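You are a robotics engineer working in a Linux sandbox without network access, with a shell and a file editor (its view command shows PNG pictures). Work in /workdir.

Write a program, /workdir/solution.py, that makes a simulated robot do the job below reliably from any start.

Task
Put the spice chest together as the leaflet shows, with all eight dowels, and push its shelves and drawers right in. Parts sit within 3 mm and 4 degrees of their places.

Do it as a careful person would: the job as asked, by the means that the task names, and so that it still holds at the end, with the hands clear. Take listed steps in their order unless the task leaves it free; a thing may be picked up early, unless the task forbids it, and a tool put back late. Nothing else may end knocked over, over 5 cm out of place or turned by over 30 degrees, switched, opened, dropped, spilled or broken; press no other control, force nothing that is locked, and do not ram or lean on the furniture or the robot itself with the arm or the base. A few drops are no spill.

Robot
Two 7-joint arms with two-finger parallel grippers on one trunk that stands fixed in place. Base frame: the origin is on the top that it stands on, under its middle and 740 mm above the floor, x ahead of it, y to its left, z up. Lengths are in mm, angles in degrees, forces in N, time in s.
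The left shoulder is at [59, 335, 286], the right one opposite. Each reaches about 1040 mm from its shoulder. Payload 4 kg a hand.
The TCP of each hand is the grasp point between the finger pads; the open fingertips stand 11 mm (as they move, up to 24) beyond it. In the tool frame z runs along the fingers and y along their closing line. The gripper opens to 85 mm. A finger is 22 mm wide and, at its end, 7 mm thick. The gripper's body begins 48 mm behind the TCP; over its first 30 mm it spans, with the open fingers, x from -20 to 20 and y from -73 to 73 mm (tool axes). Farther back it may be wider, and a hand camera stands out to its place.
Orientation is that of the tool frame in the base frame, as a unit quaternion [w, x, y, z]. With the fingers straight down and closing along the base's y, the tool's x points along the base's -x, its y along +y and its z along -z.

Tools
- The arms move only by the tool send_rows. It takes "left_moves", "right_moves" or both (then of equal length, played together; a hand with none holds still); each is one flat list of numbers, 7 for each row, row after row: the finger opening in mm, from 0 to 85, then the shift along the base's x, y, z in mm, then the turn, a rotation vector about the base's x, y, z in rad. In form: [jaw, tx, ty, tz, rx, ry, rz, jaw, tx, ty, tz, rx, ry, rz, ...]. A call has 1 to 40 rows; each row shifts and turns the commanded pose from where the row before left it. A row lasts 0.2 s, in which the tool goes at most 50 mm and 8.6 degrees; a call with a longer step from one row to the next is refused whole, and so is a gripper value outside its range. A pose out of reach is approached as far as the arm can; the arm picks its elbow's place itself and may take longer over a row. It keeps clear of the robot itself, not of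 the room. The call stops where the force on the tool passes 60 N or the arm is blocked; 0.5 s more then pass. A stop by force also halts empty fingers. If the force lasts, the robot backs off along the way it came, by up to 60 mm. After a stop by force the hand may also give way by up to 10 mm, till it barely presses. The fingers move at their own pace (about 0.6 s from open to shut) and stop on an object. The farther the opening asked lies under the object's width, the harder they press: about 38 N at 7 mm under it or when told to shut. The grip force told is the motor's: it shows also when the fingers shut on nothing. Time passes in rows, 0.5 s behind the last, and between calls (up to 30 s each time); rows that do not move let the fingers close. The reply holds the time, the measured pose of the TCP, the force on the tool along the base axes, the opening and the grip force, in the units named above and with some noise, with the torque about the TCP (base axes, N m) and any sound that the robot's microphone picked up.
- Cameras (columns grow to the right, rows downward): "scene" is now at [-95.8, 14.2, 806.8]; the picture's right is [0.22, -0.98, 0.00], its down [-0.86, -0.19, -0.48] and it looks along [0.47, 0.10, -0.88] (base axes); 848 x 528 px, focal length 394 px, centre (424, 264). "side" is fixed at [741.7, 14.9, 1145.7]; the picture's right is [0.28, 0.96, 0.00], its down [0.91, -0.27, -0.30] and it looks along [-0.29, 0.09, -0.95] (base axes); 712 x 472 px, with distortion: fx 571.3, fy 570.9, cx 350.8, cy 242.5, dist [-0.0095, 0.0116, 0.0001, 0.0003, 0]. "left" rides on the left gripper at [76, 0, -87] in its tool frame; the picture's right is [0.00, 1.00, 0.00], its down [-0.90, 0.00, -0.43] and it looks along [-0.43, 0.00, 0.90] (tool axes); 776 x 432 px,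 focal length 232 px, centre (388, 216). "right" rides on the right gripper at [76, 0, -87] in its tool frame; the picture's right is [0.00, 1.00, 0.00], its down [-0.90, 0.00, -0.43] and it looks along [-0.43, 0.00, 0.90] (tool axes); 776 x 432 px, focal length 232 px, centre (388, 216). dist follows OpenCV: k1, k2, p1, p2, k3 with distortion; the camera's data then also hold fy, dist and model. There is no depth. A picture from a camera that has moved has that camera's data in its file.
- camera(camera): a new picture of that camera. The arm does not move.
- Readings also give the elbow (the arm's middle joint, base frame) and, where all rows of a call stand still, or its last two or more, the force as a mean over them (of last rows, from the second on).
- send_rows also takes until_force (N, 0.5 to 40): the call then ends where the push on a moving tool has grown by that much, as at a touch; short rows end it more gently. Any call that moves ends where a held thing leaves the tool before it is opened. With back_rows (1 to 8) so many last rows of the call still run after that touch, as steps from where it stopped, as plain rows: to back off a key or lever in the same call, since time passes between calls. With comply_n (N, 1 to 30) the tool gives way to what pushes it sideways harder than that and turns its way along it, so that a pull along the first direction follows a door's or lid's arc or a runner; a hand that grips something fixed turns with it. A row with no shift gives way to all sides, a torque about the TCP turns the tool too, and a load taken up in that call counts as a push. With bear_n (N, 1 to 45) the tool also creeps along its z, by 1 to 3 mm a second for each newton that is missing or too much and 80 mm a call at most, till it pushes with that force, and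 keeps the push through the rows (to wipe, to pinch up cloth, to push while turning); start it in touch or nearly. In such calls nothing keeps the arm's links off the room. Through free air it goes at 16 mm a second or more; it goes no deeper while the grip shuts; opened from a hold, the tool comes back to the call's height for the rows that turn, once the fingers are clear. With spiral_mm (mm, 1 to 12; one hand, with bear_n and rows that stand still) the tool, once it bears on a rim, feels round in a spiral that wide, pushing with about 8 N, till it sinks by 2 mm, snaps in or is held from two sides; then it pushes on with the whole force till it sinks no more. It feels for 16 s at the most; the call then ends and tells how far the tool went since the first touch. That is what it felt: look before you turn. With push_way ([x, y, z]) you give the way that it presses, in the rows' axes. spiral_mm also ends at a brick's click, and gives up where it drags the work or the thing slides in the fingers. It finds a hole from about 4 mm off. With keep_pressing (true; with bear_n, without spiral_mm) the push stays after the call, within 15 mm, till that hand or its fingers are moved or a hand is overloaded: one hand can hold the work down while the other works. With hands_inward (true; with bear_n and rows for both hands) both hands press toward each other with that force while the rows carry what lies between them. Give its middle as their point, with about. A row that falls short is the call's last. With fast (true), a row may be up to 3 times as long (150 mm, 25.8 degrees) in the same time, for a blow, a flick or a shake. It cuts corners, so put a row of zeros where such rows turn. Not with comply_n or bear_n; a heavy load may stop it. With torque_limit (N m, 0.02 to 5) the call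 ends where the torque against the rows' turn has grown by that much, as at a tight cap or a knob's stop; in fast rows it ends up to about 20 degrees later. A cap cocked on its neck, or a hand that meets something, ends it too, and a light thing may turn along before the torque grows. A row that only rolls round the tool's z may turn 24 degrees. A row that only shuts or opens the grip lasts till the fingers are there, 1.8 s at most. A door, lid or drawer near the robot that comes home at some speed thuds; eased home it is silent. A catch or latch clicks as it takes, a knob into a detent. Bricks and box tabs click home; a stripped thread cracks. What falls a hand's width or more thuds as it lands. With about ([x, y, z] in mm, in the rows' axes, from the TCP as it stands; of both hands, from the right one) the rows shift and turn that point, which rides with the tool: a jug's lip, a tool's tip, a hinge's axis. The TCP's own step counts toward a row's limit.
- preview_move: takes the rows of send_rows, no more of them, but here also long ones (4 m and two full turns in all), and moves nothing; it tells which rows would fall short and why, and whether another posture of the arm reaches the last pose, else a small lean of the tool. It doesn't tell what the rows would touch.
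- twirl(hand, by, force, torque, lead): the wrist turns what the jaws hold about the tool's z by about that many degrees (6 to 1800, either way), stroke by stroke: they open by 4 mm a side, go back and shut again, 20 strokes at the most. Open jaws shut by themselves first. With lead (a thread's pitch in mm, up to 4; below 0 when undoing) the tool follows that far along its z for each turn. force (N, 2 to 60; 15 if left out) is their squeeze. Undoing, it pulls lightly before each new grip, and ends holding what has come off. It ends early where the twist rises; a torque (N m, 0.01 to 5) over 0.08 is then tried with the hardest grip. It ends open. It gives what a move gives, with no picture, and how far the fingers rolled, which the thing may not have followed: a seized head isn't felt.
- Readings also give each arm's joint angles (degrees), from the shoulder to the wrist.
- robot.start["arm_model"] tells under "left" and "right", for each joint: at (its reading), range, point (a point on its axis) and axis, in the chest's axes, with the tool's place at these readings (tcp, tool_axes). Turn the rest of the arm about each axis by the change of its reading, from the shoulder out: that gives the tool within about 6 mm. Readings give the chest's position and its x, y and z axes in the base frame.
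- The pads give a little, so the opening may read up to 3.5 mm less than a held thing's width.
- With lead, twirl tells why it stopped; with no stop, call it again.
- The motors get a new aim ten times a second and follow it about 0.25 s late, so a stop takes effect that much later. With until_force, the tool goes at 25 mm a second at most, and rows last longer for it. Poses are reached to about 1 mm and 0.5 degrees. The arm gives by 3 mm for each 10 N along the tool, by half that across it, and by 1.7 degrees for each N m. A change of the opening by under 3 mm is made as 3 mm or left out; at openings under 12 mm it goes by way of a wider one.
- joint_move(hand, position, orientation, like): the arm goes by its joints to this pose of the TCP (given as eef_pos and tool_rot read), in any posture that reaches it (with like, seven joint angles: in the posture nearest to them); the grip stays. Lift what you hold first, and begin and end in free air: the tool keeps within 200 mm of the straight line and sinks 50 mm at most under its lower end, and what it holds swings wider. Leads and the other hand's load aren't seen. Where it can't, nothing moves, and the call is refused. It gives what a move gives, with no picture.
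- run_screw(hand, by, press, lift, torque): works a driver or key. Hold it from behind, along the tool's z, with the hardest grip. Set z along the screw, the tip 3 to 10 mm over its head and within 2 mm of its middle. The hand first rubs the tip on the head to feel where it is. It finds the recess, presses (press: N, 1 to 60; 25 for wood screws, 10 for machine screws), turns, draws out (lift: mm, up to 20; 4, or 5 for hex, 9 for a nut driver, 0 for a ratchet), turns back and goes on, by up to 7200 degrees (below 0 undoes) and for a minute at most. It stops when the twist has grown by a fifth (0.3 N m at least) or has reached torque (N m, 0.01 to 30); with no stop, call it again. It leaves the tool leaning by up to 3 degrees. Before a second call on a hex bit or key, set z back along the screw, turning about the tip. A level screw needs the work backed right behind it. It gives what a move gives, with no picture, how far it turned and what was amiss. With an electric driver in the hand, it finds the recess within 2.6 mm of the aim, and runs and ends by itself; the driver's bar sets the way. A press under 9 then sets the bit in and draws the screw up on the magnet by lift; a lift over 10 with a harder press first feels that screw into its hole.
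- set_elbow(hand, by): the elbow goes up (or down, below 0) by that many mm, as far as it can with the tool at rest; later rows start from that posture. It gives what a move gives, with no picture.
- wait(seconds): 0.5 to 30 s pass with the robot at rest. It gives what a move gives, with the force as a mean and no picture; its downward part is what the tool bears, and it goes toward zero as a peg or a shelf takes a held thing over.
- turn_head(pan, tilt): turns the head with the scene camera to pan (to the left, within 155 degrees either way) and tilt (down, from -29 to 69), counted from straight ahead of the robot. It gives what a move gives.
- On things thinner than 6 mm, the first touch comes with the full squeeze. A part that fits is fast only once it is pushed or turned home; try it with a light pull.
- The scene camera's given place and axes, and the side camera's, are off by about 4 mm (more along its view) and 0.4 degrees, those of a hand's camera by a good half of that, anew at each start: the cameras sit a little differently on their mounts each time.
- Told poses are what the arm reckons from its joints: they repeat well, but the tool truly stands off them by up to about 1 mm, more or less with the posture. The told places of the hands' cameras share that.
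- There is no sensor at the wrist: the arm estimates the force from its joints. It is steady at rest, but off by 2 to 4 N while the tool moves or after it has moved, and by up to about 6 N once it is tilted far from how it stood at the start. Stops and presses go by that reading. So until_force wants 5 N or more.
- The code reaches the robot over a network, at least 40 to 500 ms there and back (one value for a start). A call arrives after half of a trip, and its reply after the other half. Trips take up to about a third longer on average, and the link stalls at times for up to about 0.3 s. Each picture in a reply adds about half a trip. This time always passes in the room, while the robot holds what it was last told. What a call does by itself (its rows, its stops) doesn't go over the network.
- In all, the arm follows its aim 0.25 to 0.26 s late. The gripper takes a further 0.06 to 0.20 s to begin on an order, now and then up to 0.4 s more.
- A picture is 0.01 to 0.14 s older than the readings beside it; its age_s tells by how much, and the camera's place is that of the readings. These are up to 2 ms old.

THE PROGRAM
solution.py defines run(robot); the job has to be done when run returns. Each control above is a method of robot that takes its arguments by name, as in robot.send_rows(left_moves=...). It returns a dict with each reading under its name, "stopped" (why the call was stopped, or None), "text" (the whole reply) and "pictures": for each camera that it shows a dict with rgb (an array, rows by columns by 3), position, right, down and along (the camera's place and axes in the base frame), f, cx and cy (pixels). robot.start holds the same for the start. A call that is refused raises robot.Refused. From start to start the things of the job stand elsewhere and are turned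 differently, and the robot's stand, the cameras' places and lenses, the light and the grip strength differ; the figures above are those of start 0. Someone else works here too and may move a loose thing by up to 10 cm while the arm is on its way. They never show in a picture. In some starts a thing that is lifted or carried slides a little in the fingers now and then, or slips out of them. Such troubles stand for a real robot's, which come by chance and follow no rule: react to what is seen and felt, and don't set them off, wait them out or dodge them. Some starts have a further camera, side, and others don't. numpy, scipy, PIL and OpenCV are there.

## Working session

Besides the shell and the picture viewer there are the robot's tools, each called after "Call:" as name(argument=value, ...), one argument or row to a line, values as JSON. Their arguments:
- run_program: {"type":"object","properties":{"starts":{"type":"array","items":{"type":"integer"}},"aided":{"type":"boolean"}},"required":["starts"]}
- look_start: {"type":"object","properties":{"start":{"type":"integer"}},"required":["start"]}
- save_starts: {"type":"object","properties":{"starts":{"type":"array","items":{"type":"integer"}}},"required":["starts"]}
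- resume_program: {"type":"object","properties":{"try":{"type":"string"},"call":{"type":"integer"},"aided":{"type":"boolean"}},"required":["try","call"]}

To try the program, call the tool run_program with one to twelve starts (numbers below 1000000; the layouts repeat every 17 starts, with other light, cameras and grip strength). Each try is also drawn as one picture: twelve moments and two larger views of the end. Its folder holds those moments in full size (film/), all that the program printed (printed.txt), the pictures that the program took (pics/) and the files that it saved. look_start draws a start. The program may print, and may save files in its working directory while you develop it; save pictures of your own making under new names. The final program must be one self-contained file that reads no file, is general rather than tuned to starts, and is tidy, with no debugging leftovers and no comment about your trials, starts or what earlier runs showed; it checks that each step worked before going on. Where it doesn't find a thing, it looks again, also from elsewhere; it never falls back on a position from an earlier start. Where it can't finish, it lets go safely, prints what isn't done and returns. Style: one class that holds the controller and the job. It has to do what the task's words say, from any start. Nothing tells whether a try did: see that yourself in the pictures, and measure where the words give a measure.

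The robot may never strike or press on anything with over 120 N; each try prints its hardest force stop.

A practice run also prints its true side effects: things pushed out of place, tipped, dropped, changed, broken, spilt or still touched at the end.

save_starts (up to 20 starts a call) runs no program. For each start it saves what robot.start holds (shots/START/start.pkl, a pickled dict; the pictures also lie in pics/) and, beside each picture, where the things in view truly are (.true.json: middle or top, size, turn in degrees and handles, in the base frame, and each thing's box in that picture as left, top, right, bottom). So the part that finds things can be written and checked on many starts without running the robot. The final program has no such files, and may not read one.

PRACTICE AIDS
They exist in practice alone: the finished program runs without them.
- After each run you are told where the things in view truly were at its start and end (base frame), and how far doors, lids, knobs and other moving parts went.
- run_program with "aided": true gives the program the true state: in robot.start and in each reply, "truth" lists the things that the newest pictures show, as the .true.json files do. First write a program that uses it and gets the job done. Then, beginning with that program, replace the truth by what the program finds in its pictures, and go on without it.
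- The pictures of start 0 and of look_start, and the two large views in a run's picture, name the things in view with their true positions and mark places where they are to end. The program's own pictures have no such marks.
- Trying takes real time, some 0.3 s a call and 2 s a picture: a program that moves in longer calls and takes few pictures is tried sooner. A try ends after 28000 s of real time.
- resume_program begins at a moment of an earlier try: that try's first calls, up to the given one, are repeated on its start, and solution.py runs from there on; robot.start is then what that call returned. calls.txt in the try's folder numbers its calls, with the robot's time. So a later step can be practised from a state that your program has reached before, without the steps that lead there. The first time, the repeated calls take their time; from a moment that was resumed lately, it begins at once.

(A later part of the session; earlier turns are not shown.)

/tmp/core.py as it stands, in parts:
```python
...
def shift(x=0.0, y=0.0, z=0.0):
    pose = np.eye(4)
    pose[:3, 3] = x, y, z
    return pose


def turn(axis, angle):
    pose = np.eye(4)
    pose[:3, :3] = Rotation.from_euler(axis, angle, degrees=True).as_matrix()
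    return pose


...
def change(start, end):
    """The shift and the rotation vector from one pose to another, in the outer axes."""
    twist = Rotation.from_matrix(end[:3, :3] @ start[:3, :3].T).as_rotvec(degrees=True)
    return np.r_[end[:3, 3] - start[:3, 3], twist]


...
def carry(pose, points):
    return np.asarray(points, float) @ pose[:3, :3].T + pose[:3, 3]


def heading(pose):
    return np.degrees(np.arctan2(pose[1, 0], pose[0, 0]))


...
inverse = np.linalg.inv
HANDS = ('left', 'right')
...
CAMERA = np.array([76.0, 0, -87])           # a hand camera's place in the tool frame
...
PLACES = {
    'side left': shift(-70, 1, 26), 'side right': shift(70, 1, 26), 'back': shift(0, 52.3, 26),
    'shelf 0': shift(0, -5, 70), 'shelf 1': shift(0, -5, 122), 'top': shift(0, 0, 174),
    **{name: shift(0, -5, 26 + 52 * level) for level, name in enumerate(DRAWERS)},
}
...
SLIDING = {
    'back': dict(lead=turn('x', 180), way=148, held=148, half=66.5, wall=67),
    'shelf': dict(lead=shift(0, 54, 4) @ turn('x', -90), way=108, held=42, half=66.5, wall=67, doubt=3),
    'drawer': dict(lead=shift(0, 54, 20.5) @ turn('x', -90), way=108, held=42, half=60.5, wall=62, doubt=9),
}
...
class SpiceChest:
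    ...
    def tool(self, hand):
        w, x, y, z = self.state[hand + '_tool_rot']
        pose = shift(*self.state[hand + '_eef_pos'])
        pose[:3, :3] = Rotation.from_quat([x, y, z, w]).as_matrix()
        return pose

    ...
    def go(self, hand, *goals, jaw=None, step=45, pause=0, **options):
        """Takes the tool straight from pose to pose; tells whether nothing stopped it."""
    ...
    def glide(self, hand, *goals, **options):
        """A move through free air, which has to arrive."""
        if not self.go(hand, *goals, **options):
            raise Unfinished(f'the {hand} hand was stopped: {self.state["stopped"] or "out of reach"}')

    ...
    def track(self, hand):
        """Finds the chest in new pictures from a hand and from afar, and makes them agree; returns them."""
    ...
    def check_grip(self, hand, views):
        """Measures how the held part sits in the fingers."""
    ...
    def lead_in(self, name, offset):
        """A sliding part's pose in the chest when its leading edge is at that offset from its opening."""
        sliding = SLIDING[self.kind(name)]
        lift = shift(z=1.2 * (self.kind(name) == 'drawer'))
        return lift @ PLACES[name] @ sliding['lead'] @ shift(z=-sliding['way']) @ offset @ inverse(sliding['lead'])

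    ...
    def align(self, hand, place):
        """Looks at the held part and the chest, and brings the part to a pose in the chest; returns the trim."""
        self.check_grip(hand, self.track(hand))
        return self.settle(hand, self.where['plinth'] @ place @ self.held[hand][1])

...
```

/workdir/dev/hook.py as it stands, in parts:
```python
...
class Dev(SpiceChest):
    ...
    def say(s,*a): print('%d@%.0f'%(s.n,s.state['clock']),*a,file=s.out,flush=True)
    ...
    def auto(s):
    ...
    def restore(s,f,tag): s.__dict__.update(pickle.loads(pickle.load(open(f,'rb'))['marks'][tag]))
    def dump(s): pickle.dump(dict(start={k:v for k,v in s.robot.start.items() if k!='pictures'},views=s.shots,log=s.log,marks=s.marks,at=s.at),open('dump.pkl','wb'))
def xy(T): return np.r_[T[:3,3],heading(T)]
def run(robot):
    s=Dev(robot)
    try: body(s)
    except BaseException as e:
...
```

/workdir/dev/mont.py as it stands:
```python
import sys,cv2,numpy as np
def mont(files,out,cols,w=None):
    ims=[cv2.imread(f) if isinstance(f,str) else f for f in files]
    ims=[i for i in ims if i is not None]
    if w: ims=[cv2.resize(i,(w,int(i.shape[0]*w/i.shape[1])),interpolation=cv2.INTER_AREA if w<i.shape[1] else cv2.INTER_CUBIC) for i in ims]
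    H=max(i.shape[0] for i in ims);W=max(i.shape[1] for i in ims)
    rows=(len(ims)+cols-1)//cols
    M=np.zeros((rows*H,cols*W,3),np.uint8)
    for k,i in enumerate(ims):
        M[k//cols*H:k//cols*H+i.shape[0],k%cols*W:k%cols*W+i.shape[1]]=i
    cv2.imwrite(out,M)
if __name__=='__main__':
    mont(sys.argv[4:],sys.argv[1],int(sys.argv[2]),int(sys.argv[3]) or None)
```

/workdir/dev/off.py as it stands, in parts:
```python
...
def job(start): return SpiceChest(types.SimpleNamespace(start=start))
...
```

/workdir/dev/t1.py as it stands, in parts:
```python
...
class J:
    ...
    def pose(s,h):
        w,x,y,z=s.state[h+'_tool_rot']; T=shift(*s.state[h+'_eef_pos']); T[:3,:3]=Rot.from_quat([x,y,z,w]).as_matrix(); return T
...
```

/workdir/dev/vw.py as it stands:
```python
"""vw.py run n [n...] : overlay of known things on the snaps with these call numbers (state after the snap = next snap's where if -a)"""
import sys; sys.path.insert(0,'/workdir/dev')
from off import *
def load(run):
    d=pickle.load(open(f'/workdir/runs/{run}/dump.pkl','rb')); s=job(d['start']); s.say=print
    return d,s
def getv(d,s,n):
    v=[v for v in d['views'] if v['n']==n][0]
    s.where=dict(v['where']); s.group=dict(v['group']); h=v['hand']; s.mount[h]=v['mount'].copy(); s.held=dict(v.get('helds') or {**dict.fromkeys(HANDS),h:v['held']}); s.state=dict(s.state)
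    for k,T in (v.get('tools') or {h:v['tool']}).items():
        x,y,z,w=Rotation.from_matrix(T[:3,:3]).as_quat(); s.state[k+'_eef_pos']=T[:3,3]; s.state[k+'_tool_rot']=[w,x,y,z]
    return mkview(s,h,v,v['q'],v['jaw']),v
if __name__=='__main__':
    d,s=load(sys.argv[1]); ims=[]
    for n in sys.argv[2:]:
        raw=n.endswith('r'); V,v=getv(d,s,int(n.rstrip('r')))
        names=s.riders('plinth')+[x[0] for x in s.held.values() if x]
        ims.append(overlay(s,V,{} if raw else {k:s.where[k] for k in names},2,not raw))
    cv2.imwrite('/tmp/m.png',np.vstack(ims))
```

```bash
cd /workdir; cat dev/body.py dev/mk.sh; cat src/30_move.py; sed -n 340,346p runs/028_start67/calls.txt; grep -n 'brought' runs/028_start6[27]/log.txt
```

```text
def body(s):
    tag=s.auto() if s.state['clock']>1 else None
    done=s.__dict__.get('done',0) if tag else 0
    s.__dict__.setdefault('fitted',set())
    try:
        for k,(name,*step) in enumerate(s.steps()):
            if k<done: continue
            s.done=k; s.persist(*step); s.done=k+1; s.mark(name)
        print('ALL DONE')
    except Unfinished as e: print('GAVE UP',name,e); s.say('GAVE UP',name,e)
    s.withdraw()
#!/bin/bash
cd /workdir; cat src/*.py dev/hook.py $1 > solution.py; python3 -m py_compile solution.py

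    # ------------------------------------------------------------------ planning

    def load(self, name, grip):
        """A held thing as small balls in the tool frame; grip is the tool's pose in its frame."""
        points = [lattice(*(np.linspace(low, high, int((high - low) / 28) + 2) for low, high in box))
                  for box in np.reshape(BOXES[self.kind(name)], (-1, 3, 2))]
        points = carry(inverse(grip), np.concatenate(points))
        return np.c_[points, np.zeros(len(points))]

    def gap(self, balls, skip=(), table=True):
        """For each set of balls, the least distance to the table and the things; the pads need less of it."""
        flat = balls.reshape(-1, 4).astype(np.float32)
        least = np.minimum(flat[:, 2] - flat[:, 3], 60) if table else np.full(len(flat), 60, np.float32)
        for pose, half in self.solids([name for name in self.where if name not in skip]):
            extent = np.abs(pose[:3, :3]) @ half + 60
            near = np.flatnonzero(flat[:, 2] - flat[:, 3] < pose[2, 3] + extent[2])
            near = near[(np.abs(flat[near, :2] - pose[:2, 3]) < extent[:2] + flat[near, 3:]).all(1)]
            beyond = np.abs((flat[near, :3] - pose[:3, 3]) @ pose[:3, :3]) - half
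            distance = np.linalg.norm(np.maximum(beyond, 0), axis=1) + np.minimum(beyond.max(1), 0)
            least[near] = np.minimum(least[near], distance - flat[near, 3])
        least[flat[:, 3] == PAD] *= 4
        return least.reshape(balls.shape[:-1]).min(-1)

    def room(self, hand, postures, jaw, skip=(), load=None, other=None):
        """The free room round the arm, and round what it carries, in each posture."""
        extra = self.hand_balls(jaw) if load is None else np.r_[self.hand_balls(jaw), load]
        balls = self.balls(hand, postures, extra)
        least = self.gap(balls, skip)
        mate = HANDS[hand == 'left']
        other = self.body(mate) if other is None else other
        outer = balls[:, 12:] if load is not None else balls[:, 12:][:, balls[0, 12:, 3] > 20]
        for own, rest in ((balls[:, balls[0, :, 3] > 20], other[other[:, 3] > 20]), (outer, self.column(hand))):
            for ball in rest:
                least = np.minimum(least, (np.linalg.norm(own[..., :3] - ball[:3], axis=2) - own[..., 3]).min(1)
                                   - ball[3] - 15)
        return least

    def margin(self, hand, postures):
        limits = self.arms[hand]['range']
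        return np.minimum(postures - limits[:, 0], limits[:, 1] - postures).min(-1)

    def rate(self, hand, routes, jaw, skip=(), start=None, other=None):
        """The cost of the best way to run each route of tool poses, and the posture to enter it in."""
        routes = np.array(routes)
        ways = lattice(range(len(routes)), (0, 20, -20, 40, -40, 65, -65), (1, -1))
        which = ways[:, 0].astype(int)
        posture, miss = self.postures(hand, routes[which, -1], ways[:, 1], ways[:, 2])
        path = [posture]
        for k in range(routes.shape[1] - 2, -1, -1):
            posture, off = self.follow(hand, posture, routes[which, k])
            path.insert(0, posture)
            miss = np.maximum(miss, off)
        path = np.stack(path, 1)
        margin = self.margin(hand, path).min(1)
        start = np.broadcast_to(self.joints(hand) if start is None else start, (len(routes), 7))[which]
        cost = (np.abs(path[:, 0] - start).max(1) / 30 + np.abs(ways[:, 1]) / 12 + np.maximum(15 - margin, 0) / 2
                + 3 * (ways[:, 2] < 0) + 3 * (path[:, 0, 5] * start[:, 5] < 0)
                + np.maximum(40 - path[..., 3].min(1), 0) / 3 + np.maximum(25 - np.abs(path[..., 5]).min(1), 0) / 5)
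        cost[(miss > 0.5) | (margin < 4) | (path[..., 3].min(1) < 14)] = np.inf
        alive = np.flatnonzero(np.isfinite(cost))
        if len(alive):
            if other is None:
                mate = HANDS[hand == 'left']
                other = np.r_[self.column(mate), self.balls(mate, self.rest(mate)[None], self.hand_balls(85))[0]]
            room = self.room(hand, path[alive].reshape(-1, 7), jaw, skip, other=other)
            room = room.reshape(len(alive), -1).min(1)
            cost[alive] += np.where(room < 0, np.inf, np.maximum(14 - room, 0) ** 2 / 8)
        best = cost.reshape(len(routes), -1).argmin(1) + np.arange(len(routes)) * (len(ways) // len(routes))
        return cost[best], path[best, 0]

    def perch(self, hand, bearing, radius, tilt=0):
        """A posture high over the table, with the camera on the far side."""
        pose = (shift(*self.arms[hand]['shoulder'][:2]) @ turn('z', bearing) @ shift(radius, 0, 380)
                @ turn('y', -tilt) @ turn('z', 180) @ DOWN)
        return self.postures(hand, pose[None], np.zeros(1), np.ones(1))[0][0]

    def rest(self, hand):
        return self.perch(hand, 15 if hand == 'left' else -15, 320)

    def exits(self, hand, posture, skip, load):
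        """The postures, 40 mm apart, on the best straight way up and out from one, and the room in each."""
        pose = self.chain(hand, posture[None])[0][0]
        inward = unit((self.arms[hand]['shoulder'] - pose[:3, 3]) * (1, 1, 0))
        options = []
        for rank, aside in enumerate((0 * inward, 0.5 * inward, -pose[:3, 2], -0.5 * inward, 1.5 * inward)):
            step, stack = 40 * unit(aside - SINK), [posture]
            while len(stack) < 9:
                (ahead,), (miss,) = self.follow(hand, stack[-1][None], (shift(*step * len(stack)) @ pose)[None])
                if miss > 0.5 or self.margin(hand, ahead) < 4 or ahead[3] < 18:
                    break
                stack.append(ahead)
            room = self.room(hand, np.array(stack), self.jaw[hand], skip, load)
            count = np.argmax(np.r_[room, -99] < min(room[0], 10) - 3)
            options.append((min(room[:count].max(), 50) + min(count, 6) * step[2] / 8 - 4 * rank, stack[:count], room))
            if options[-1][0] > 75:
                break
        return max(options, key=lambda option: option[0])[1:]

    def way(self, hand, goal):
        """The postures of a free way to a goal; the tool goes straight to the first and from the last."""
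        skip, load = (), None
        if self.held[hand]:
            skip = self.riders(self.held[hand][0])
            load = np.concatenate([self.load(each, inverse(self.where[each]) @ self.tool(hand)) for each in skip])
        (outs, out_room), (ins, in_room) = (self.exits(hand, each, skip, load) for each in (self.joints(hand), goal))
        options, chance = [], np.random.default_rng(0)
        for (up, first), (down, last) in itertools.product(enumerate(outs), enumerate(ins)):
            middle, needed = (first + last) / 2, np.clip(min(out_room[up], in_room[down]) - 2, 12, 25)
            arch = np.array([0, -1, 0, 0, 0, 0.5 * np.sign(middle[5]), 0])
            detours = [[], [middle + 20 * arch], [middle + 40 * arch]]
            if up == len(outs) - 1 and down == len(ins) - 1:
                detours += [[middle + 25 * arch + each] for each in chance.normal(0, 30, (150, 7))]
            for detour in detours:
                stops = [first, *detour, last]
                effort = np.abs(np.diff(stops, axis=0)).max(1).sum() / 20 + (up + down) / 5 + 0.6 * bool(up) + 0.6 * bool(down)
                options.append((effort + sum(np.abs(each - middle).sum() for each in detour) / 8, needed, stops))
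        fallback = 0, None
        for _, needed, stops in sorted(options, key=lambda option: option[0]):
            path = np.concatenate([np.linspace(a, b, int(np.abs(b - a).max() / 3) + 4)
                                   for a, b in itertools.pairwise(stops)])
            if self.margin(hand, path).min() < min(3, self.margin(hand, stops[0])):
                continue
            room = self.room(hand, path, self.jaw[hand], skip, load).min()
            if room >= needed:
                return stops
            if room > fallback[0] + 1:
                fallback = room, stops
        if fallback[1] is None:
            raise Unfinished(f'the {hand} arm finds no free way')
        self.say('   tight way', fallback[0])
        return fallback[1]

    # ------------------------------------------------------------------ moving

    def riders(self, name):
        """The things that move with this one."""
        return [each for each, group in self.group.items() if group == self.group[name]]

    def put(self, name, pose):
        """Notes a thing's new pose, and that of all that moves with it."""
        motion = pose @ inverse(self.where[name])
        for each in self.riders(name):
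            self.where[each] = motion @ self.where[each]

    def call(self, control, **arguments):
        """Works a control and keeps track of what is held; tells whether it ran to its end."""
        self.state = getattr(self.robot, control)(**arguments)
        for hand in filter(self.held.get, HANDS):
            name, grip = self.held[hand]
            self.put(name, self.tool(hand) @ inverse(grip))
            if self.state[hand + '_opening'] < self.width(name, grip) - 4:
                self.held[hand] = None
                self.astray.add(name)
                raise Unfinished(f'the {name} has slipped out of the fingers')
        return not self.state['stopped'] and 'out of reach' not in self.state['text']

    def go(self, hand, *goals, jaw=None, step=45, pause=0, **options):
        """Takes the tool straight from pose to pose; tells whether nothing stopped it."""
        if jaw is not None:
            self.jaw[hand] = float(jaw)
        rows = []
        for start, goal in itertools.pairwise((self.aim[hand], *goals)):
            move = change(start, goal)
            count = int(np.ceil(max(np.linalg.norm(move[:3]) / step, np.linalg.norm(move[3:]) / 8, 0.5)))
            rows += [self.jaw[hand], *(move[:3] / count).tolist(), *np.radians(move[3:] / count).tolist()] * count
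        rows += [self.jaw[hand], 0, 0, 0, 0, 0, 0] * pause
        for first in range(0, len(rows), 280):
            if not self.call('send_rows', **{hand + '_moves': rows[first:first + 280]}, **options):
                self.aim[hand] = self.tool(hand)
                return False
        self.aim[hand] = goals[-1]
        return True

    def glide(self, hand, *goals, **options):
        """A move through free air, which has to arrive."""
        if not self.go(hand, *goals, **options):
            raise Unfinished(f'the {hand} hand was stopped: {self.state["stopped"] or "out of reach"}')

    def grip(self, hand, jaw):
        self.go(hand, self.aim[hand], jaw=jaw)
        return self.state[hand + '_opening']

    def swing(self, hand, goal):
        """Takes the arm to a posture along a straight line in its joints."""
        start = self.joints(hand)
        path = self.chain(hand, np.linspace(start, goal, 9))[0]
        places = path[:, :3, 3]
        direct = (np.linalg.norm(places - np.linspace(places[0], places[-1], 9), axis=1).max() < 130
                  and places[:, 2].min() > places[[0, -1], 2].min() - 30)
        x, y, z, w = Rotation.from_matrix(path[-1, :3, :3]).as_quat().tolist()
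        try:
            arrived = direct and self.call('joint_move', hand=hand, position=places[-1].tolist(),
                                           orientation=[w, x, y, z], like=goal.tolist())
        except self.robot.Refused:
            self.say('REFUSED', start, goal)
            if np.abs(goal - start).max() < 30:
                return self.glide(hand, *path[1:])
            direct = False
        if not direct:
            self.swing(hand, (start + goal) / 2)
            return self.swing(hand, goal)
        self.aim[hand] = path[-1] if arrived else self.tool(hand)
        if not arrived:
            raise Unfinished(f'the {hand} arm was stopped: {self.state["stopped"]}')

    def move(self, hand, goal):
        """Takes the arm to a posture, round everything known."""
        pose = self.chain(hand, goal[None])[0][0]
        if self.apart(self.tool(hand), pose) > 4:
            stops = self.way(hand, goal)
            if np.any(stops[0] != self.joints(hand)):
                self.glide(hand, self.chain(hand, stops[0][None])[0][0])
            for stop in stops[1:]:
                self.swing(hand, stop)
            if np.any(stops[-1] != goal):
                self.glide(hand, pose)

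    def travel(self, hand, goal):
        """The same, with the other arm out of the way."""
        mate, self.watcher = HANDS[hand == 'left'], None
        self.move(mate, self.rest(mate))
        self.move(hand, goal)

    def settle(self, hand, goal, within=0.4, tries=4):
        """Brings the tool to a pose as closely as it will go, across its own axis above all."""
        wanted = goal
        for attempt in range(tries):
            self.glide(hand, wanted, step=25)
            miss = change(self.tool(hand), goal)
            across = np.linalg.norm(miss[:3] @ goal[:3, :2])
            if across < within + 0.05 * attempt and abs(miss[:3] @ goal[:3, 2]) < 1 and np.abs(miss[3:]).max() < 0.3:
                break
            wanted = changed(wanted, miss * 0.6)
        return changed(wanted, miss * 0.5) @ inverse(goal)

    def give(self, hand, direction):
        """How the tool's aim runs ahead of it for each newton that it pushes with."""
        motion = self.jacobian(*self.chain(hand, self.joints(hand)[None]))[0]
        twist = motion.T @ (motion[:, :3] @ direction / STIFFNESS)
        return np.r_[1000 * twist[:3] + SAG * direction, np.degrees(twist[3:])]

    def press(self, hand, start, direction, touch, depth, limit, trim=np.eye(4)):
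        """Pushes along a straight line from start, allowing for the arm's give, so that no side load builds up.

        It expects to meet resistance after touch mm, and ends at depth or at limit newtons.
        Returns how far the tool went; the push is taken off again.
        """
        give = self.give(hand, direction)
        spring = give[:3] @ direction
        skew = give / spring - np.r_[direction, 0, 0, 0]
        idle = self.force(hand) @ direction
        sent, lag, stiff, gone = touch, 0, 0.5, 0
        while True:
            step = np.clip((limit - lag / spring) * spring + 0.5, 1.5, 3.5)
            sent += step
            goal = changed(trim @ start, np.r_[direction * sent, 0, 0, 0] + skew * (lag + stiff * step))
            free = self.go(hand, goal, step=6)
            gone = (self.tool(hand) - start)[:3, 3] @ direction
            stiff = np.clip((sent - gone - lag) / step, 0, 1)
            lag = max(sent - gone, 0)
            if not free or gone >= depth or idle - self.force(hand) @ direction >= limit or lag > 1.6 * limit * spring:
                break
        self.go(hand, shift(*direction * gone) @ trim @ start, step=8)
        return gone
340 472.8 s send_rows
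341 473.9 s send_rows
342 475.6 s send_rows
343 480.0 s joint_move
344 481.1 s send_rows
345 484.2 s joint_move
346 484.3 s camera
runs/028_start62/log.txt:84:216@339 MARK side left brought
runs/028_start62/log.txt:111:260@393 MARK side right brought
runs/028_start62/log.txt:138:298@436 MARK back brought
runs/028_start62/log.txt:169:334@496 MARK shelf 0 brought
runs/028_start62/log.txt:207:379@561 MARK shelf 1 brought
runs/028_start62/log.txt:304:568@770 MARK top brought
runs/028_start62/log.txt:330:613@818 MARK drawer yellow brought
runs/028_start67/log.txt:82:224@342 MARK side left brought
runs/028_start67/log.txt:109:268@386 MARK side right brought
runs/028_start67/log.txt:136:308@431 MARK back brought
runs/028_start67/log.txt:167:345@484 MARK shelf 0 brought
runs/028_start67/log.txt:237:422@571 MARK shelf 0 brought
runs/028_start67/log.txt:272:466@631 MARK shelf 1 brought
runs/028_start67/log.txt:362:681@863 MARK top brought
runs/028_start67/log.txt:389:729@910 MARK drawer yellow brought
runs/028_start67/log.txt:434:782@998 MARK drawer red brought
runs/028_start67/log.txt:481:835@1092 MARK drawer green brought
```

```bash
cd /workdir; cat > dev/feed.py <<'E'
def body(s):
    tag=s.auto(); hand=next(h for h in HANDS if s.held[h]); name=s.held[hand][0]
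    sliding=SLIDING['shelf']; half,wall=sliding['half'],sliding['wall']
    lead=s.where[name]@sliding['lead']
    first=np.sign(lead[:3,0]@(carry(s.tool(hand),CAMERA)-lead[:3,3])) or 1
    def true():
        P=[t for t in s.truth if 'plinth' in t['name']][0]; c=carry(s.where[name],(0,0,4))
        S=min([t for t in s.truth if t['name']=='chest shelf'],key=lambda t:np.linalg.norm(t['centre']-c))
        tilts=[t['tilt']%180 for t in s.truth if t['name']=='chest side']
        yaw=heading(s.where['plinth']); rel=carry(inverse(shift(*P['centre'][:2])@turn('z',yaw)),S['centre'])
        return np.array(P['centre'][:2]),rel,np.array(S['foot_top_z'])-PLACES[name][2,3]-(0,8),tilts
    for amp,mode,shy,rises in CONFIGS:
      for rise in rises:
        def place(x,depth,lean,y=0.0,twist=0.0):
            return shift(z=rise)@s.lead_in(name,shift(first*x,y,depth)@turn('z',twist)@turn('y',-first*lean)@shift(-first*half))
        s.align(hand,place(wall-shy,-6,4)); trim=s.align(hand,place(wall-shy,-3,4)); p0,_,z0,_=true()
        waves=amp*np.sin(np.arange(25)*np.pi/3)
        poses=[place(wall-shy,depth,4,y) for depth,y in zip(np.linspace(-1.5,4,25),waves)]
        poses+=[place(wall-1,4.5,3.5),place(wall+0.5,4.5,3)]
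        poses+=[place(wall+0.5,4.5,lean,*((0,np.degrees(y/(2*half))) if mode=='twist' else (y,0))) for lean,y in zip(np.linspace(2.6,0,25),waves)]
        poses+=[place(half,depth,0) for depth in (6,8,10,12)]
        trim=trim@s.where['plinth']
        s.go(hand,*[trim@pose@s.held[hand][1] for pose in poses])
        s.check_grip(hand,s.track(hand))
        mouth=s.where['plinth']@place(half,0,0)@sliding['lead']
        depths=carry(inverse(mouth)@s.where[name]@sliding['lead'],[(-half,0,0),(half,0,0)])[:,2]
        lag=(s.aim[hand]-s.tool(hand))[:3,3]@mouth[:3,2]
        p1,rel,z1,tilts=true()
        s.say('TRIAL amp',amp,mode,'shy',shy,'rise',rise,'z0',z0,'| corners',depths[::int(first)].round(1),'lag %.1f'%lag,'| true x %.1f depth %.1f'%(first*rel[0],rel[1]+113),'z',z1,'moved %.0f'%np.linalg.norm(p1-p0),tilts)
        s.glide(hand,shift(*-20*mouth[:3,2])@s.aim[hand],step=10)
R=(0.5,-0.5,1.5,-1.5,2.5)
CONFIGS=[(2.0,'lift',2,R),(0.9,'twist',2.5,R),(3.0,'lift',2,R+(3.5,-2.5))]
E
dev/mk.sh dev/feed.py
```

```text
(no output)
```

Call:
resume_program(
  try="028_start62",
  call=377,
  aided=true,
)

```text
start 62: the program ran to its end; ended at 566 s after 0 calls; force stops 0; side effects: chest shelf is still touched; picture: runs/029_start62/film.png
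truly, at the start (base frame, mm): chest plinth middle [494.0, -247.0, 13.0], turned 71.0 degrees; chest side middle [290.0, -370.0, 82.0], turned 109.0 degrees; chest side middle [267.0, -302.0, 82.0], turned -71.0 degrees; chest back middle [297.0, -545.0, 82.0], turned 102.0 degrees; chest shelf middle [414.0, -521.0, 62.0], turned 102.0 degrees; chest shelf middle [358.0, -533.0, 62.0], turned 102.0 degrees; fluted dowel middle [573.0, -512.0, 26.0], turned 93.0 degrees; fluted dowel middle [571.0, -476.0, 26.0], turned 93.0 degrees; fluted dowel middle [569.0, -440.0, 26.0], turned 93.0 degrees; fluted dowel middle [567.0, -404.0, 26.0], turned 93.0 degrees; fluted dowel middle [529.0, -514.0, 26.0], turned 93.0 degrees; fluted dowel middle [527.0, -478.0, 26.0], turned 93.0 degrees; fluted dowel middle [525.0, -442.0, 26.0], turned 93.0 degrees; fluted dowel middle [523.0, -406.0, 26.0], turned 93.0 degrees; chest top middle [427.0, 157.0, 27.0], turned 98.0 degrees; spice drawer middle [591.0, 110.0, 21.0], turned 96.0 degrees
truly, at the end (base frame, mm): chest plinth middle [494.0, -251.0, 13.0], turned -8.0 degrees; chest side middle [425.0, -241.0, 100.0], turned -8.0 degrees; chest side middle [564.0, -259.0, 100.0], turned 172.0 degrees; chest back middle [502.0, -199.0, 100.0], turned 172.0 degrees; chest shelf middle [493.0, -255.0, 74.0], turned 172.0 degrees; chest shelf middle [477.0, -381.0, 126.0], turned -7.0 degrees; fluted dowel middle [420.0, -276.0, 28.0], turned 23.0 degrees; fluted dowel middle [428.0, -215.0, 28.0], turned 52.0 degrees; fluted dowel middle [559.0, -295.0, 28.0], turned 26.0 degrees; fluted dowel middle [568.0, -405.0, 26.0], turned 95.0 degrees; fluted dowel middle [567.0, -233.0, 28.0], turned 95.0 degrees; fluted dowel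 middle [530.0, -480.0, 26.0], turned 95.0 degrees; fluted dowel middle [527.0, -444.0, 26.0], turned 95.0 degrees; fluted dowel middle [524.0, -408.0, 26.0], turned 95.0 degrees; chest top middle [427.0, 157.0, 27.0], turned 98.0 degrees; spice drawer middle [591.0, 110.0, 21.0], turned 96.0 degrees
FAILED AssertionError(np.float64(382.8))
```

```bash
cd /workdir; sed -i "s|tag=s.auto(); hand|s.restore('/workdir/runs/028_start62/dump.pkl','shelf 1 brought'); s.say([(s.aim[h]-s.tool(h))[:3,3] for h in HANDS]); hand|" dev/feed.py; dev/mk.sh dev/feed.py
```

```text
(no output)
```

Call:
resume_program(
  try="028_start62",
  call=377,
  aided=true,
)

```text
start 62: the program ran to its end; ended at 948 s after 334 calls; force stops 0; side effects: chest shelf is still touched; picture: runs/030_start62/film.png
truly, at the start (base frame, mm): chest plinth middle [494.0, -247.0, 13.0], turned 71.0 degrees; chest side middle [290.0, -370.0, 82.0], turned 109.0 degrees; chest side middle [267.0, -302.0, 82.0], turned -71.0 degrees; chest back middle [297.0, -545.0, 82.0], turned 102.0 degrees; chest shelf middle [414.0, -521.0, 62.0], turned 102.0 degrees; chest shelf middle [358.0, -533.0, 62.0], turned 102.0 degrees; fluted dowel middle [573.0, -512.0, 26.0], turned 93.0 degrees; fluted dowel middle [571.0, -476.0, 26.0], turned 93.0 degrees; fluted dowel middle [569.0, -440.0, 26.0], turned 93.0 degrees; fluted dowel middle [567.0, -404.0, 26.0], turned 93.0 degrees; fluted dowel middle [529.0, -514.0, 26.0], turned 93.0 degrees; fluted dowel middle [527.0, -478.0, 26.0], turned 93.0 degrees; fluted dowel middle [525.0, -442.0, 26.0], turned 93.0 degrees; fluted dowel middle [523.0, -406.0, 26.0], turned 93.0 degrees; chest top middle [427.0, 157.0, 27.0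], turned 98.0 degrees; spice drawer middle [591.0, 110.0, 21.0], turned 96.0 degrees
truly, at the end (base frame, mm): chest plinth middle [502.0, -236.0, 13.0], turned 0.0 degrees; chest side middle [432.0, -235.0, 100.0], turned 0.0 degrees; chest side middle [572.0, -234.0, 100.0], turned -180.0 degrees; chest back middle [501.0, -184.0, 100.0], turned -180.0 degrees; chest shelf middle [502.0, -241.0, 74.0], turned -179.0 degrees; chest shelf middle [503.0, -359.0, 123.0], turned 0.0 degrees; fluted dowel middle [568.0, -405.0, 26.0], turned 95.0 degrees; fluted dowel middle [530.0, -480.0, 26.0], turned 95.0 degrees; fluted dowel middle [527.0, -444.0, 26.0], turned 95.0 degrees; fluted dowel middle [524.0, -408.0, 26.0], turned 95.0 degrees; chest top middle [427.0, 157.0, 27.0], turned 98.0 degrees; spice drawer middle [591.0, 110.0, 21.0], turned 96.0 degrees; spice drawer middle [366.0, -38.0, 21.0], turned 64.0 degrees; spice drawer middle [540.0, -55.0, 21.0], turned 175.0 degrees; dowel block middle [550.0, -460.0, 10.0], turned 95.0 degrees; panel rack middle [358.0, -533.0, 14.0], turned 102.0 degrees
```

```bash
cd /workdir; f=$(ls -d runs/*_start62 | tail -1); head -1 $f/log.txt; grep -E 'TRIAL|STOP|Error' $f/log.txt | cut -c1-200
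```

```text
379@566 [array([-0.24,  0.11, -0.35]), array([-0.02,  0.15,  0.44])]
395@584 TRIAL amp 2.0 lift shy 2 rise 0.5 z0 [-1.  1.] | corners [10.2 10.6] lag 2.2 | true x -0.9 depth 11.0 z [0. 1.] moved 0 [0, 0]
415@607 TRIAL amp 2.0 lift shy 2 rise -0.5 z0 [-3.  0.] | corners [10.5 10.5] lag 3.8 | true x -0.7 depth 11.0 z [0. 0.] moved 0 [0, 0]
433@627 TRIAL amp 2.0 lift shy 2 rise 1.5 z0 [-1.  2.] | corners [8.7 2.9] lag 7.2 | true x -1.8 depth 6.1 z [0. 3.] moved 2 [0, 179]
452@649 TRIAL amp 2.0 lift shy 2 rise -1.5 z0 [-5. -1.] | corners [-2.  -2.4] lag 8.9 | true x -1.2 depth 5.2 z [-3.  0.] moved 2 [3, 177]
472@673 TRIAL amp 2.0 lift shy 2 rise 2.5 z0 [1. 4.] | corners [11.2 11. ] lag 7.8 | true x -2.5 depth 3.1 z [0. 2.] moved 0 [0, 0]
492@696 TRIAL amp 0.9 twist shy 2.5 rise 0.5 z0 [-1.  2.] | corners [9.8 8.2] lag 11.6 | true x -3.0 depth 2.2 z [-1.  1.] moved 0 [0, 0]
512@718 TRIAL amp 0.9 twist shy 2.5 rise -0.5 z0 [-3.  1.] | corners [9.5 8.7] lag 12.3 | true x -2.4 depth 1.3 z [-2.  1.] moved 0 [0, 179]
532@742 TRIAL amp 0.9 twist shy 2.5 rise 1.5 z0 [-1.  2.] | corners [7.7 8. ] lag 13.6 | true x -0.9 depth 2.4 z [-1.  2.] moved 0 [0, 0]
552@765 TRIAL amp 0.9 twist shy 2.5 rise -1.5 z0 [-3. -1.] | corners [6.2 5.8] lag 17.0 | true x 0.3 depth 1.4 z [-2.  0.] moved 1 [1, 0]
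572@788 TRIAL amp 0.9 twist shy 2.5 rise 2.5 z0 [1. 3.] | corners [11.  10.6] lag 15.8 | true x 0.2 depth 11.4 z [0. 2.] moved 0 [0, 0]
592@811 TRIAL amp 3.0 lift shy 2 rise 0.5 z0 [-2.  1.] | corners [9.6 2.8] lag 19.9 | true x -3.6 depth 5.3 z [-1.  1.] moved 4 [1, 179]
612@833 TRIAL amp 3.0 lift shy 2 rise -0.5 z0 [-3.  0.] | corners [10.   2.1] lag 20.2 | true x -3.8 depth 5.8 z [-2.  2.] moved 4 [0, 179]
632@855 TRIAL amp 3.0 lift shy 2 rise 1.5 z0 [-2.  3.] | corners [10. 12.] lag 19.5 | true x 0.5 depth 11.0 z [0. 3.] moved 0 [0, 0]
652@878 TRIAL amp 3.0 lift shy 2 rise -1.5 z0 [-6.  1.] | corners [8.8 0.4] lag 23.3 | true x -5.0 depth 6.0 z [-3.  2.] moved 4 [0, 179]
672@901 TRIAL amp 3.0 lift shy 2 rise 2.5 z0 [-1.  4.] | corners [11.5 11.8] lag 22.0 | true x -0.1 depth 12.0 z [0. 4.] moved 0 [0, 0]
692@923 TRIAL amp 3.0 lift shy 2 rise 3.5 z0 [0. 7.] | corners [11.9 11.6] lag 23.0 | true x -1.2 depth 12.0 z [0. 6.] moved 0 [1, 0]
712@945 TRIAL amp 3.0 lift shy 2 rise -2.5 z0 [-6.  0.] | corners [-8.8 -8.7] lag 26.4 | true x 0.3 depth 6.0 z [-3.  0.] moved 2 [3, 177]
```

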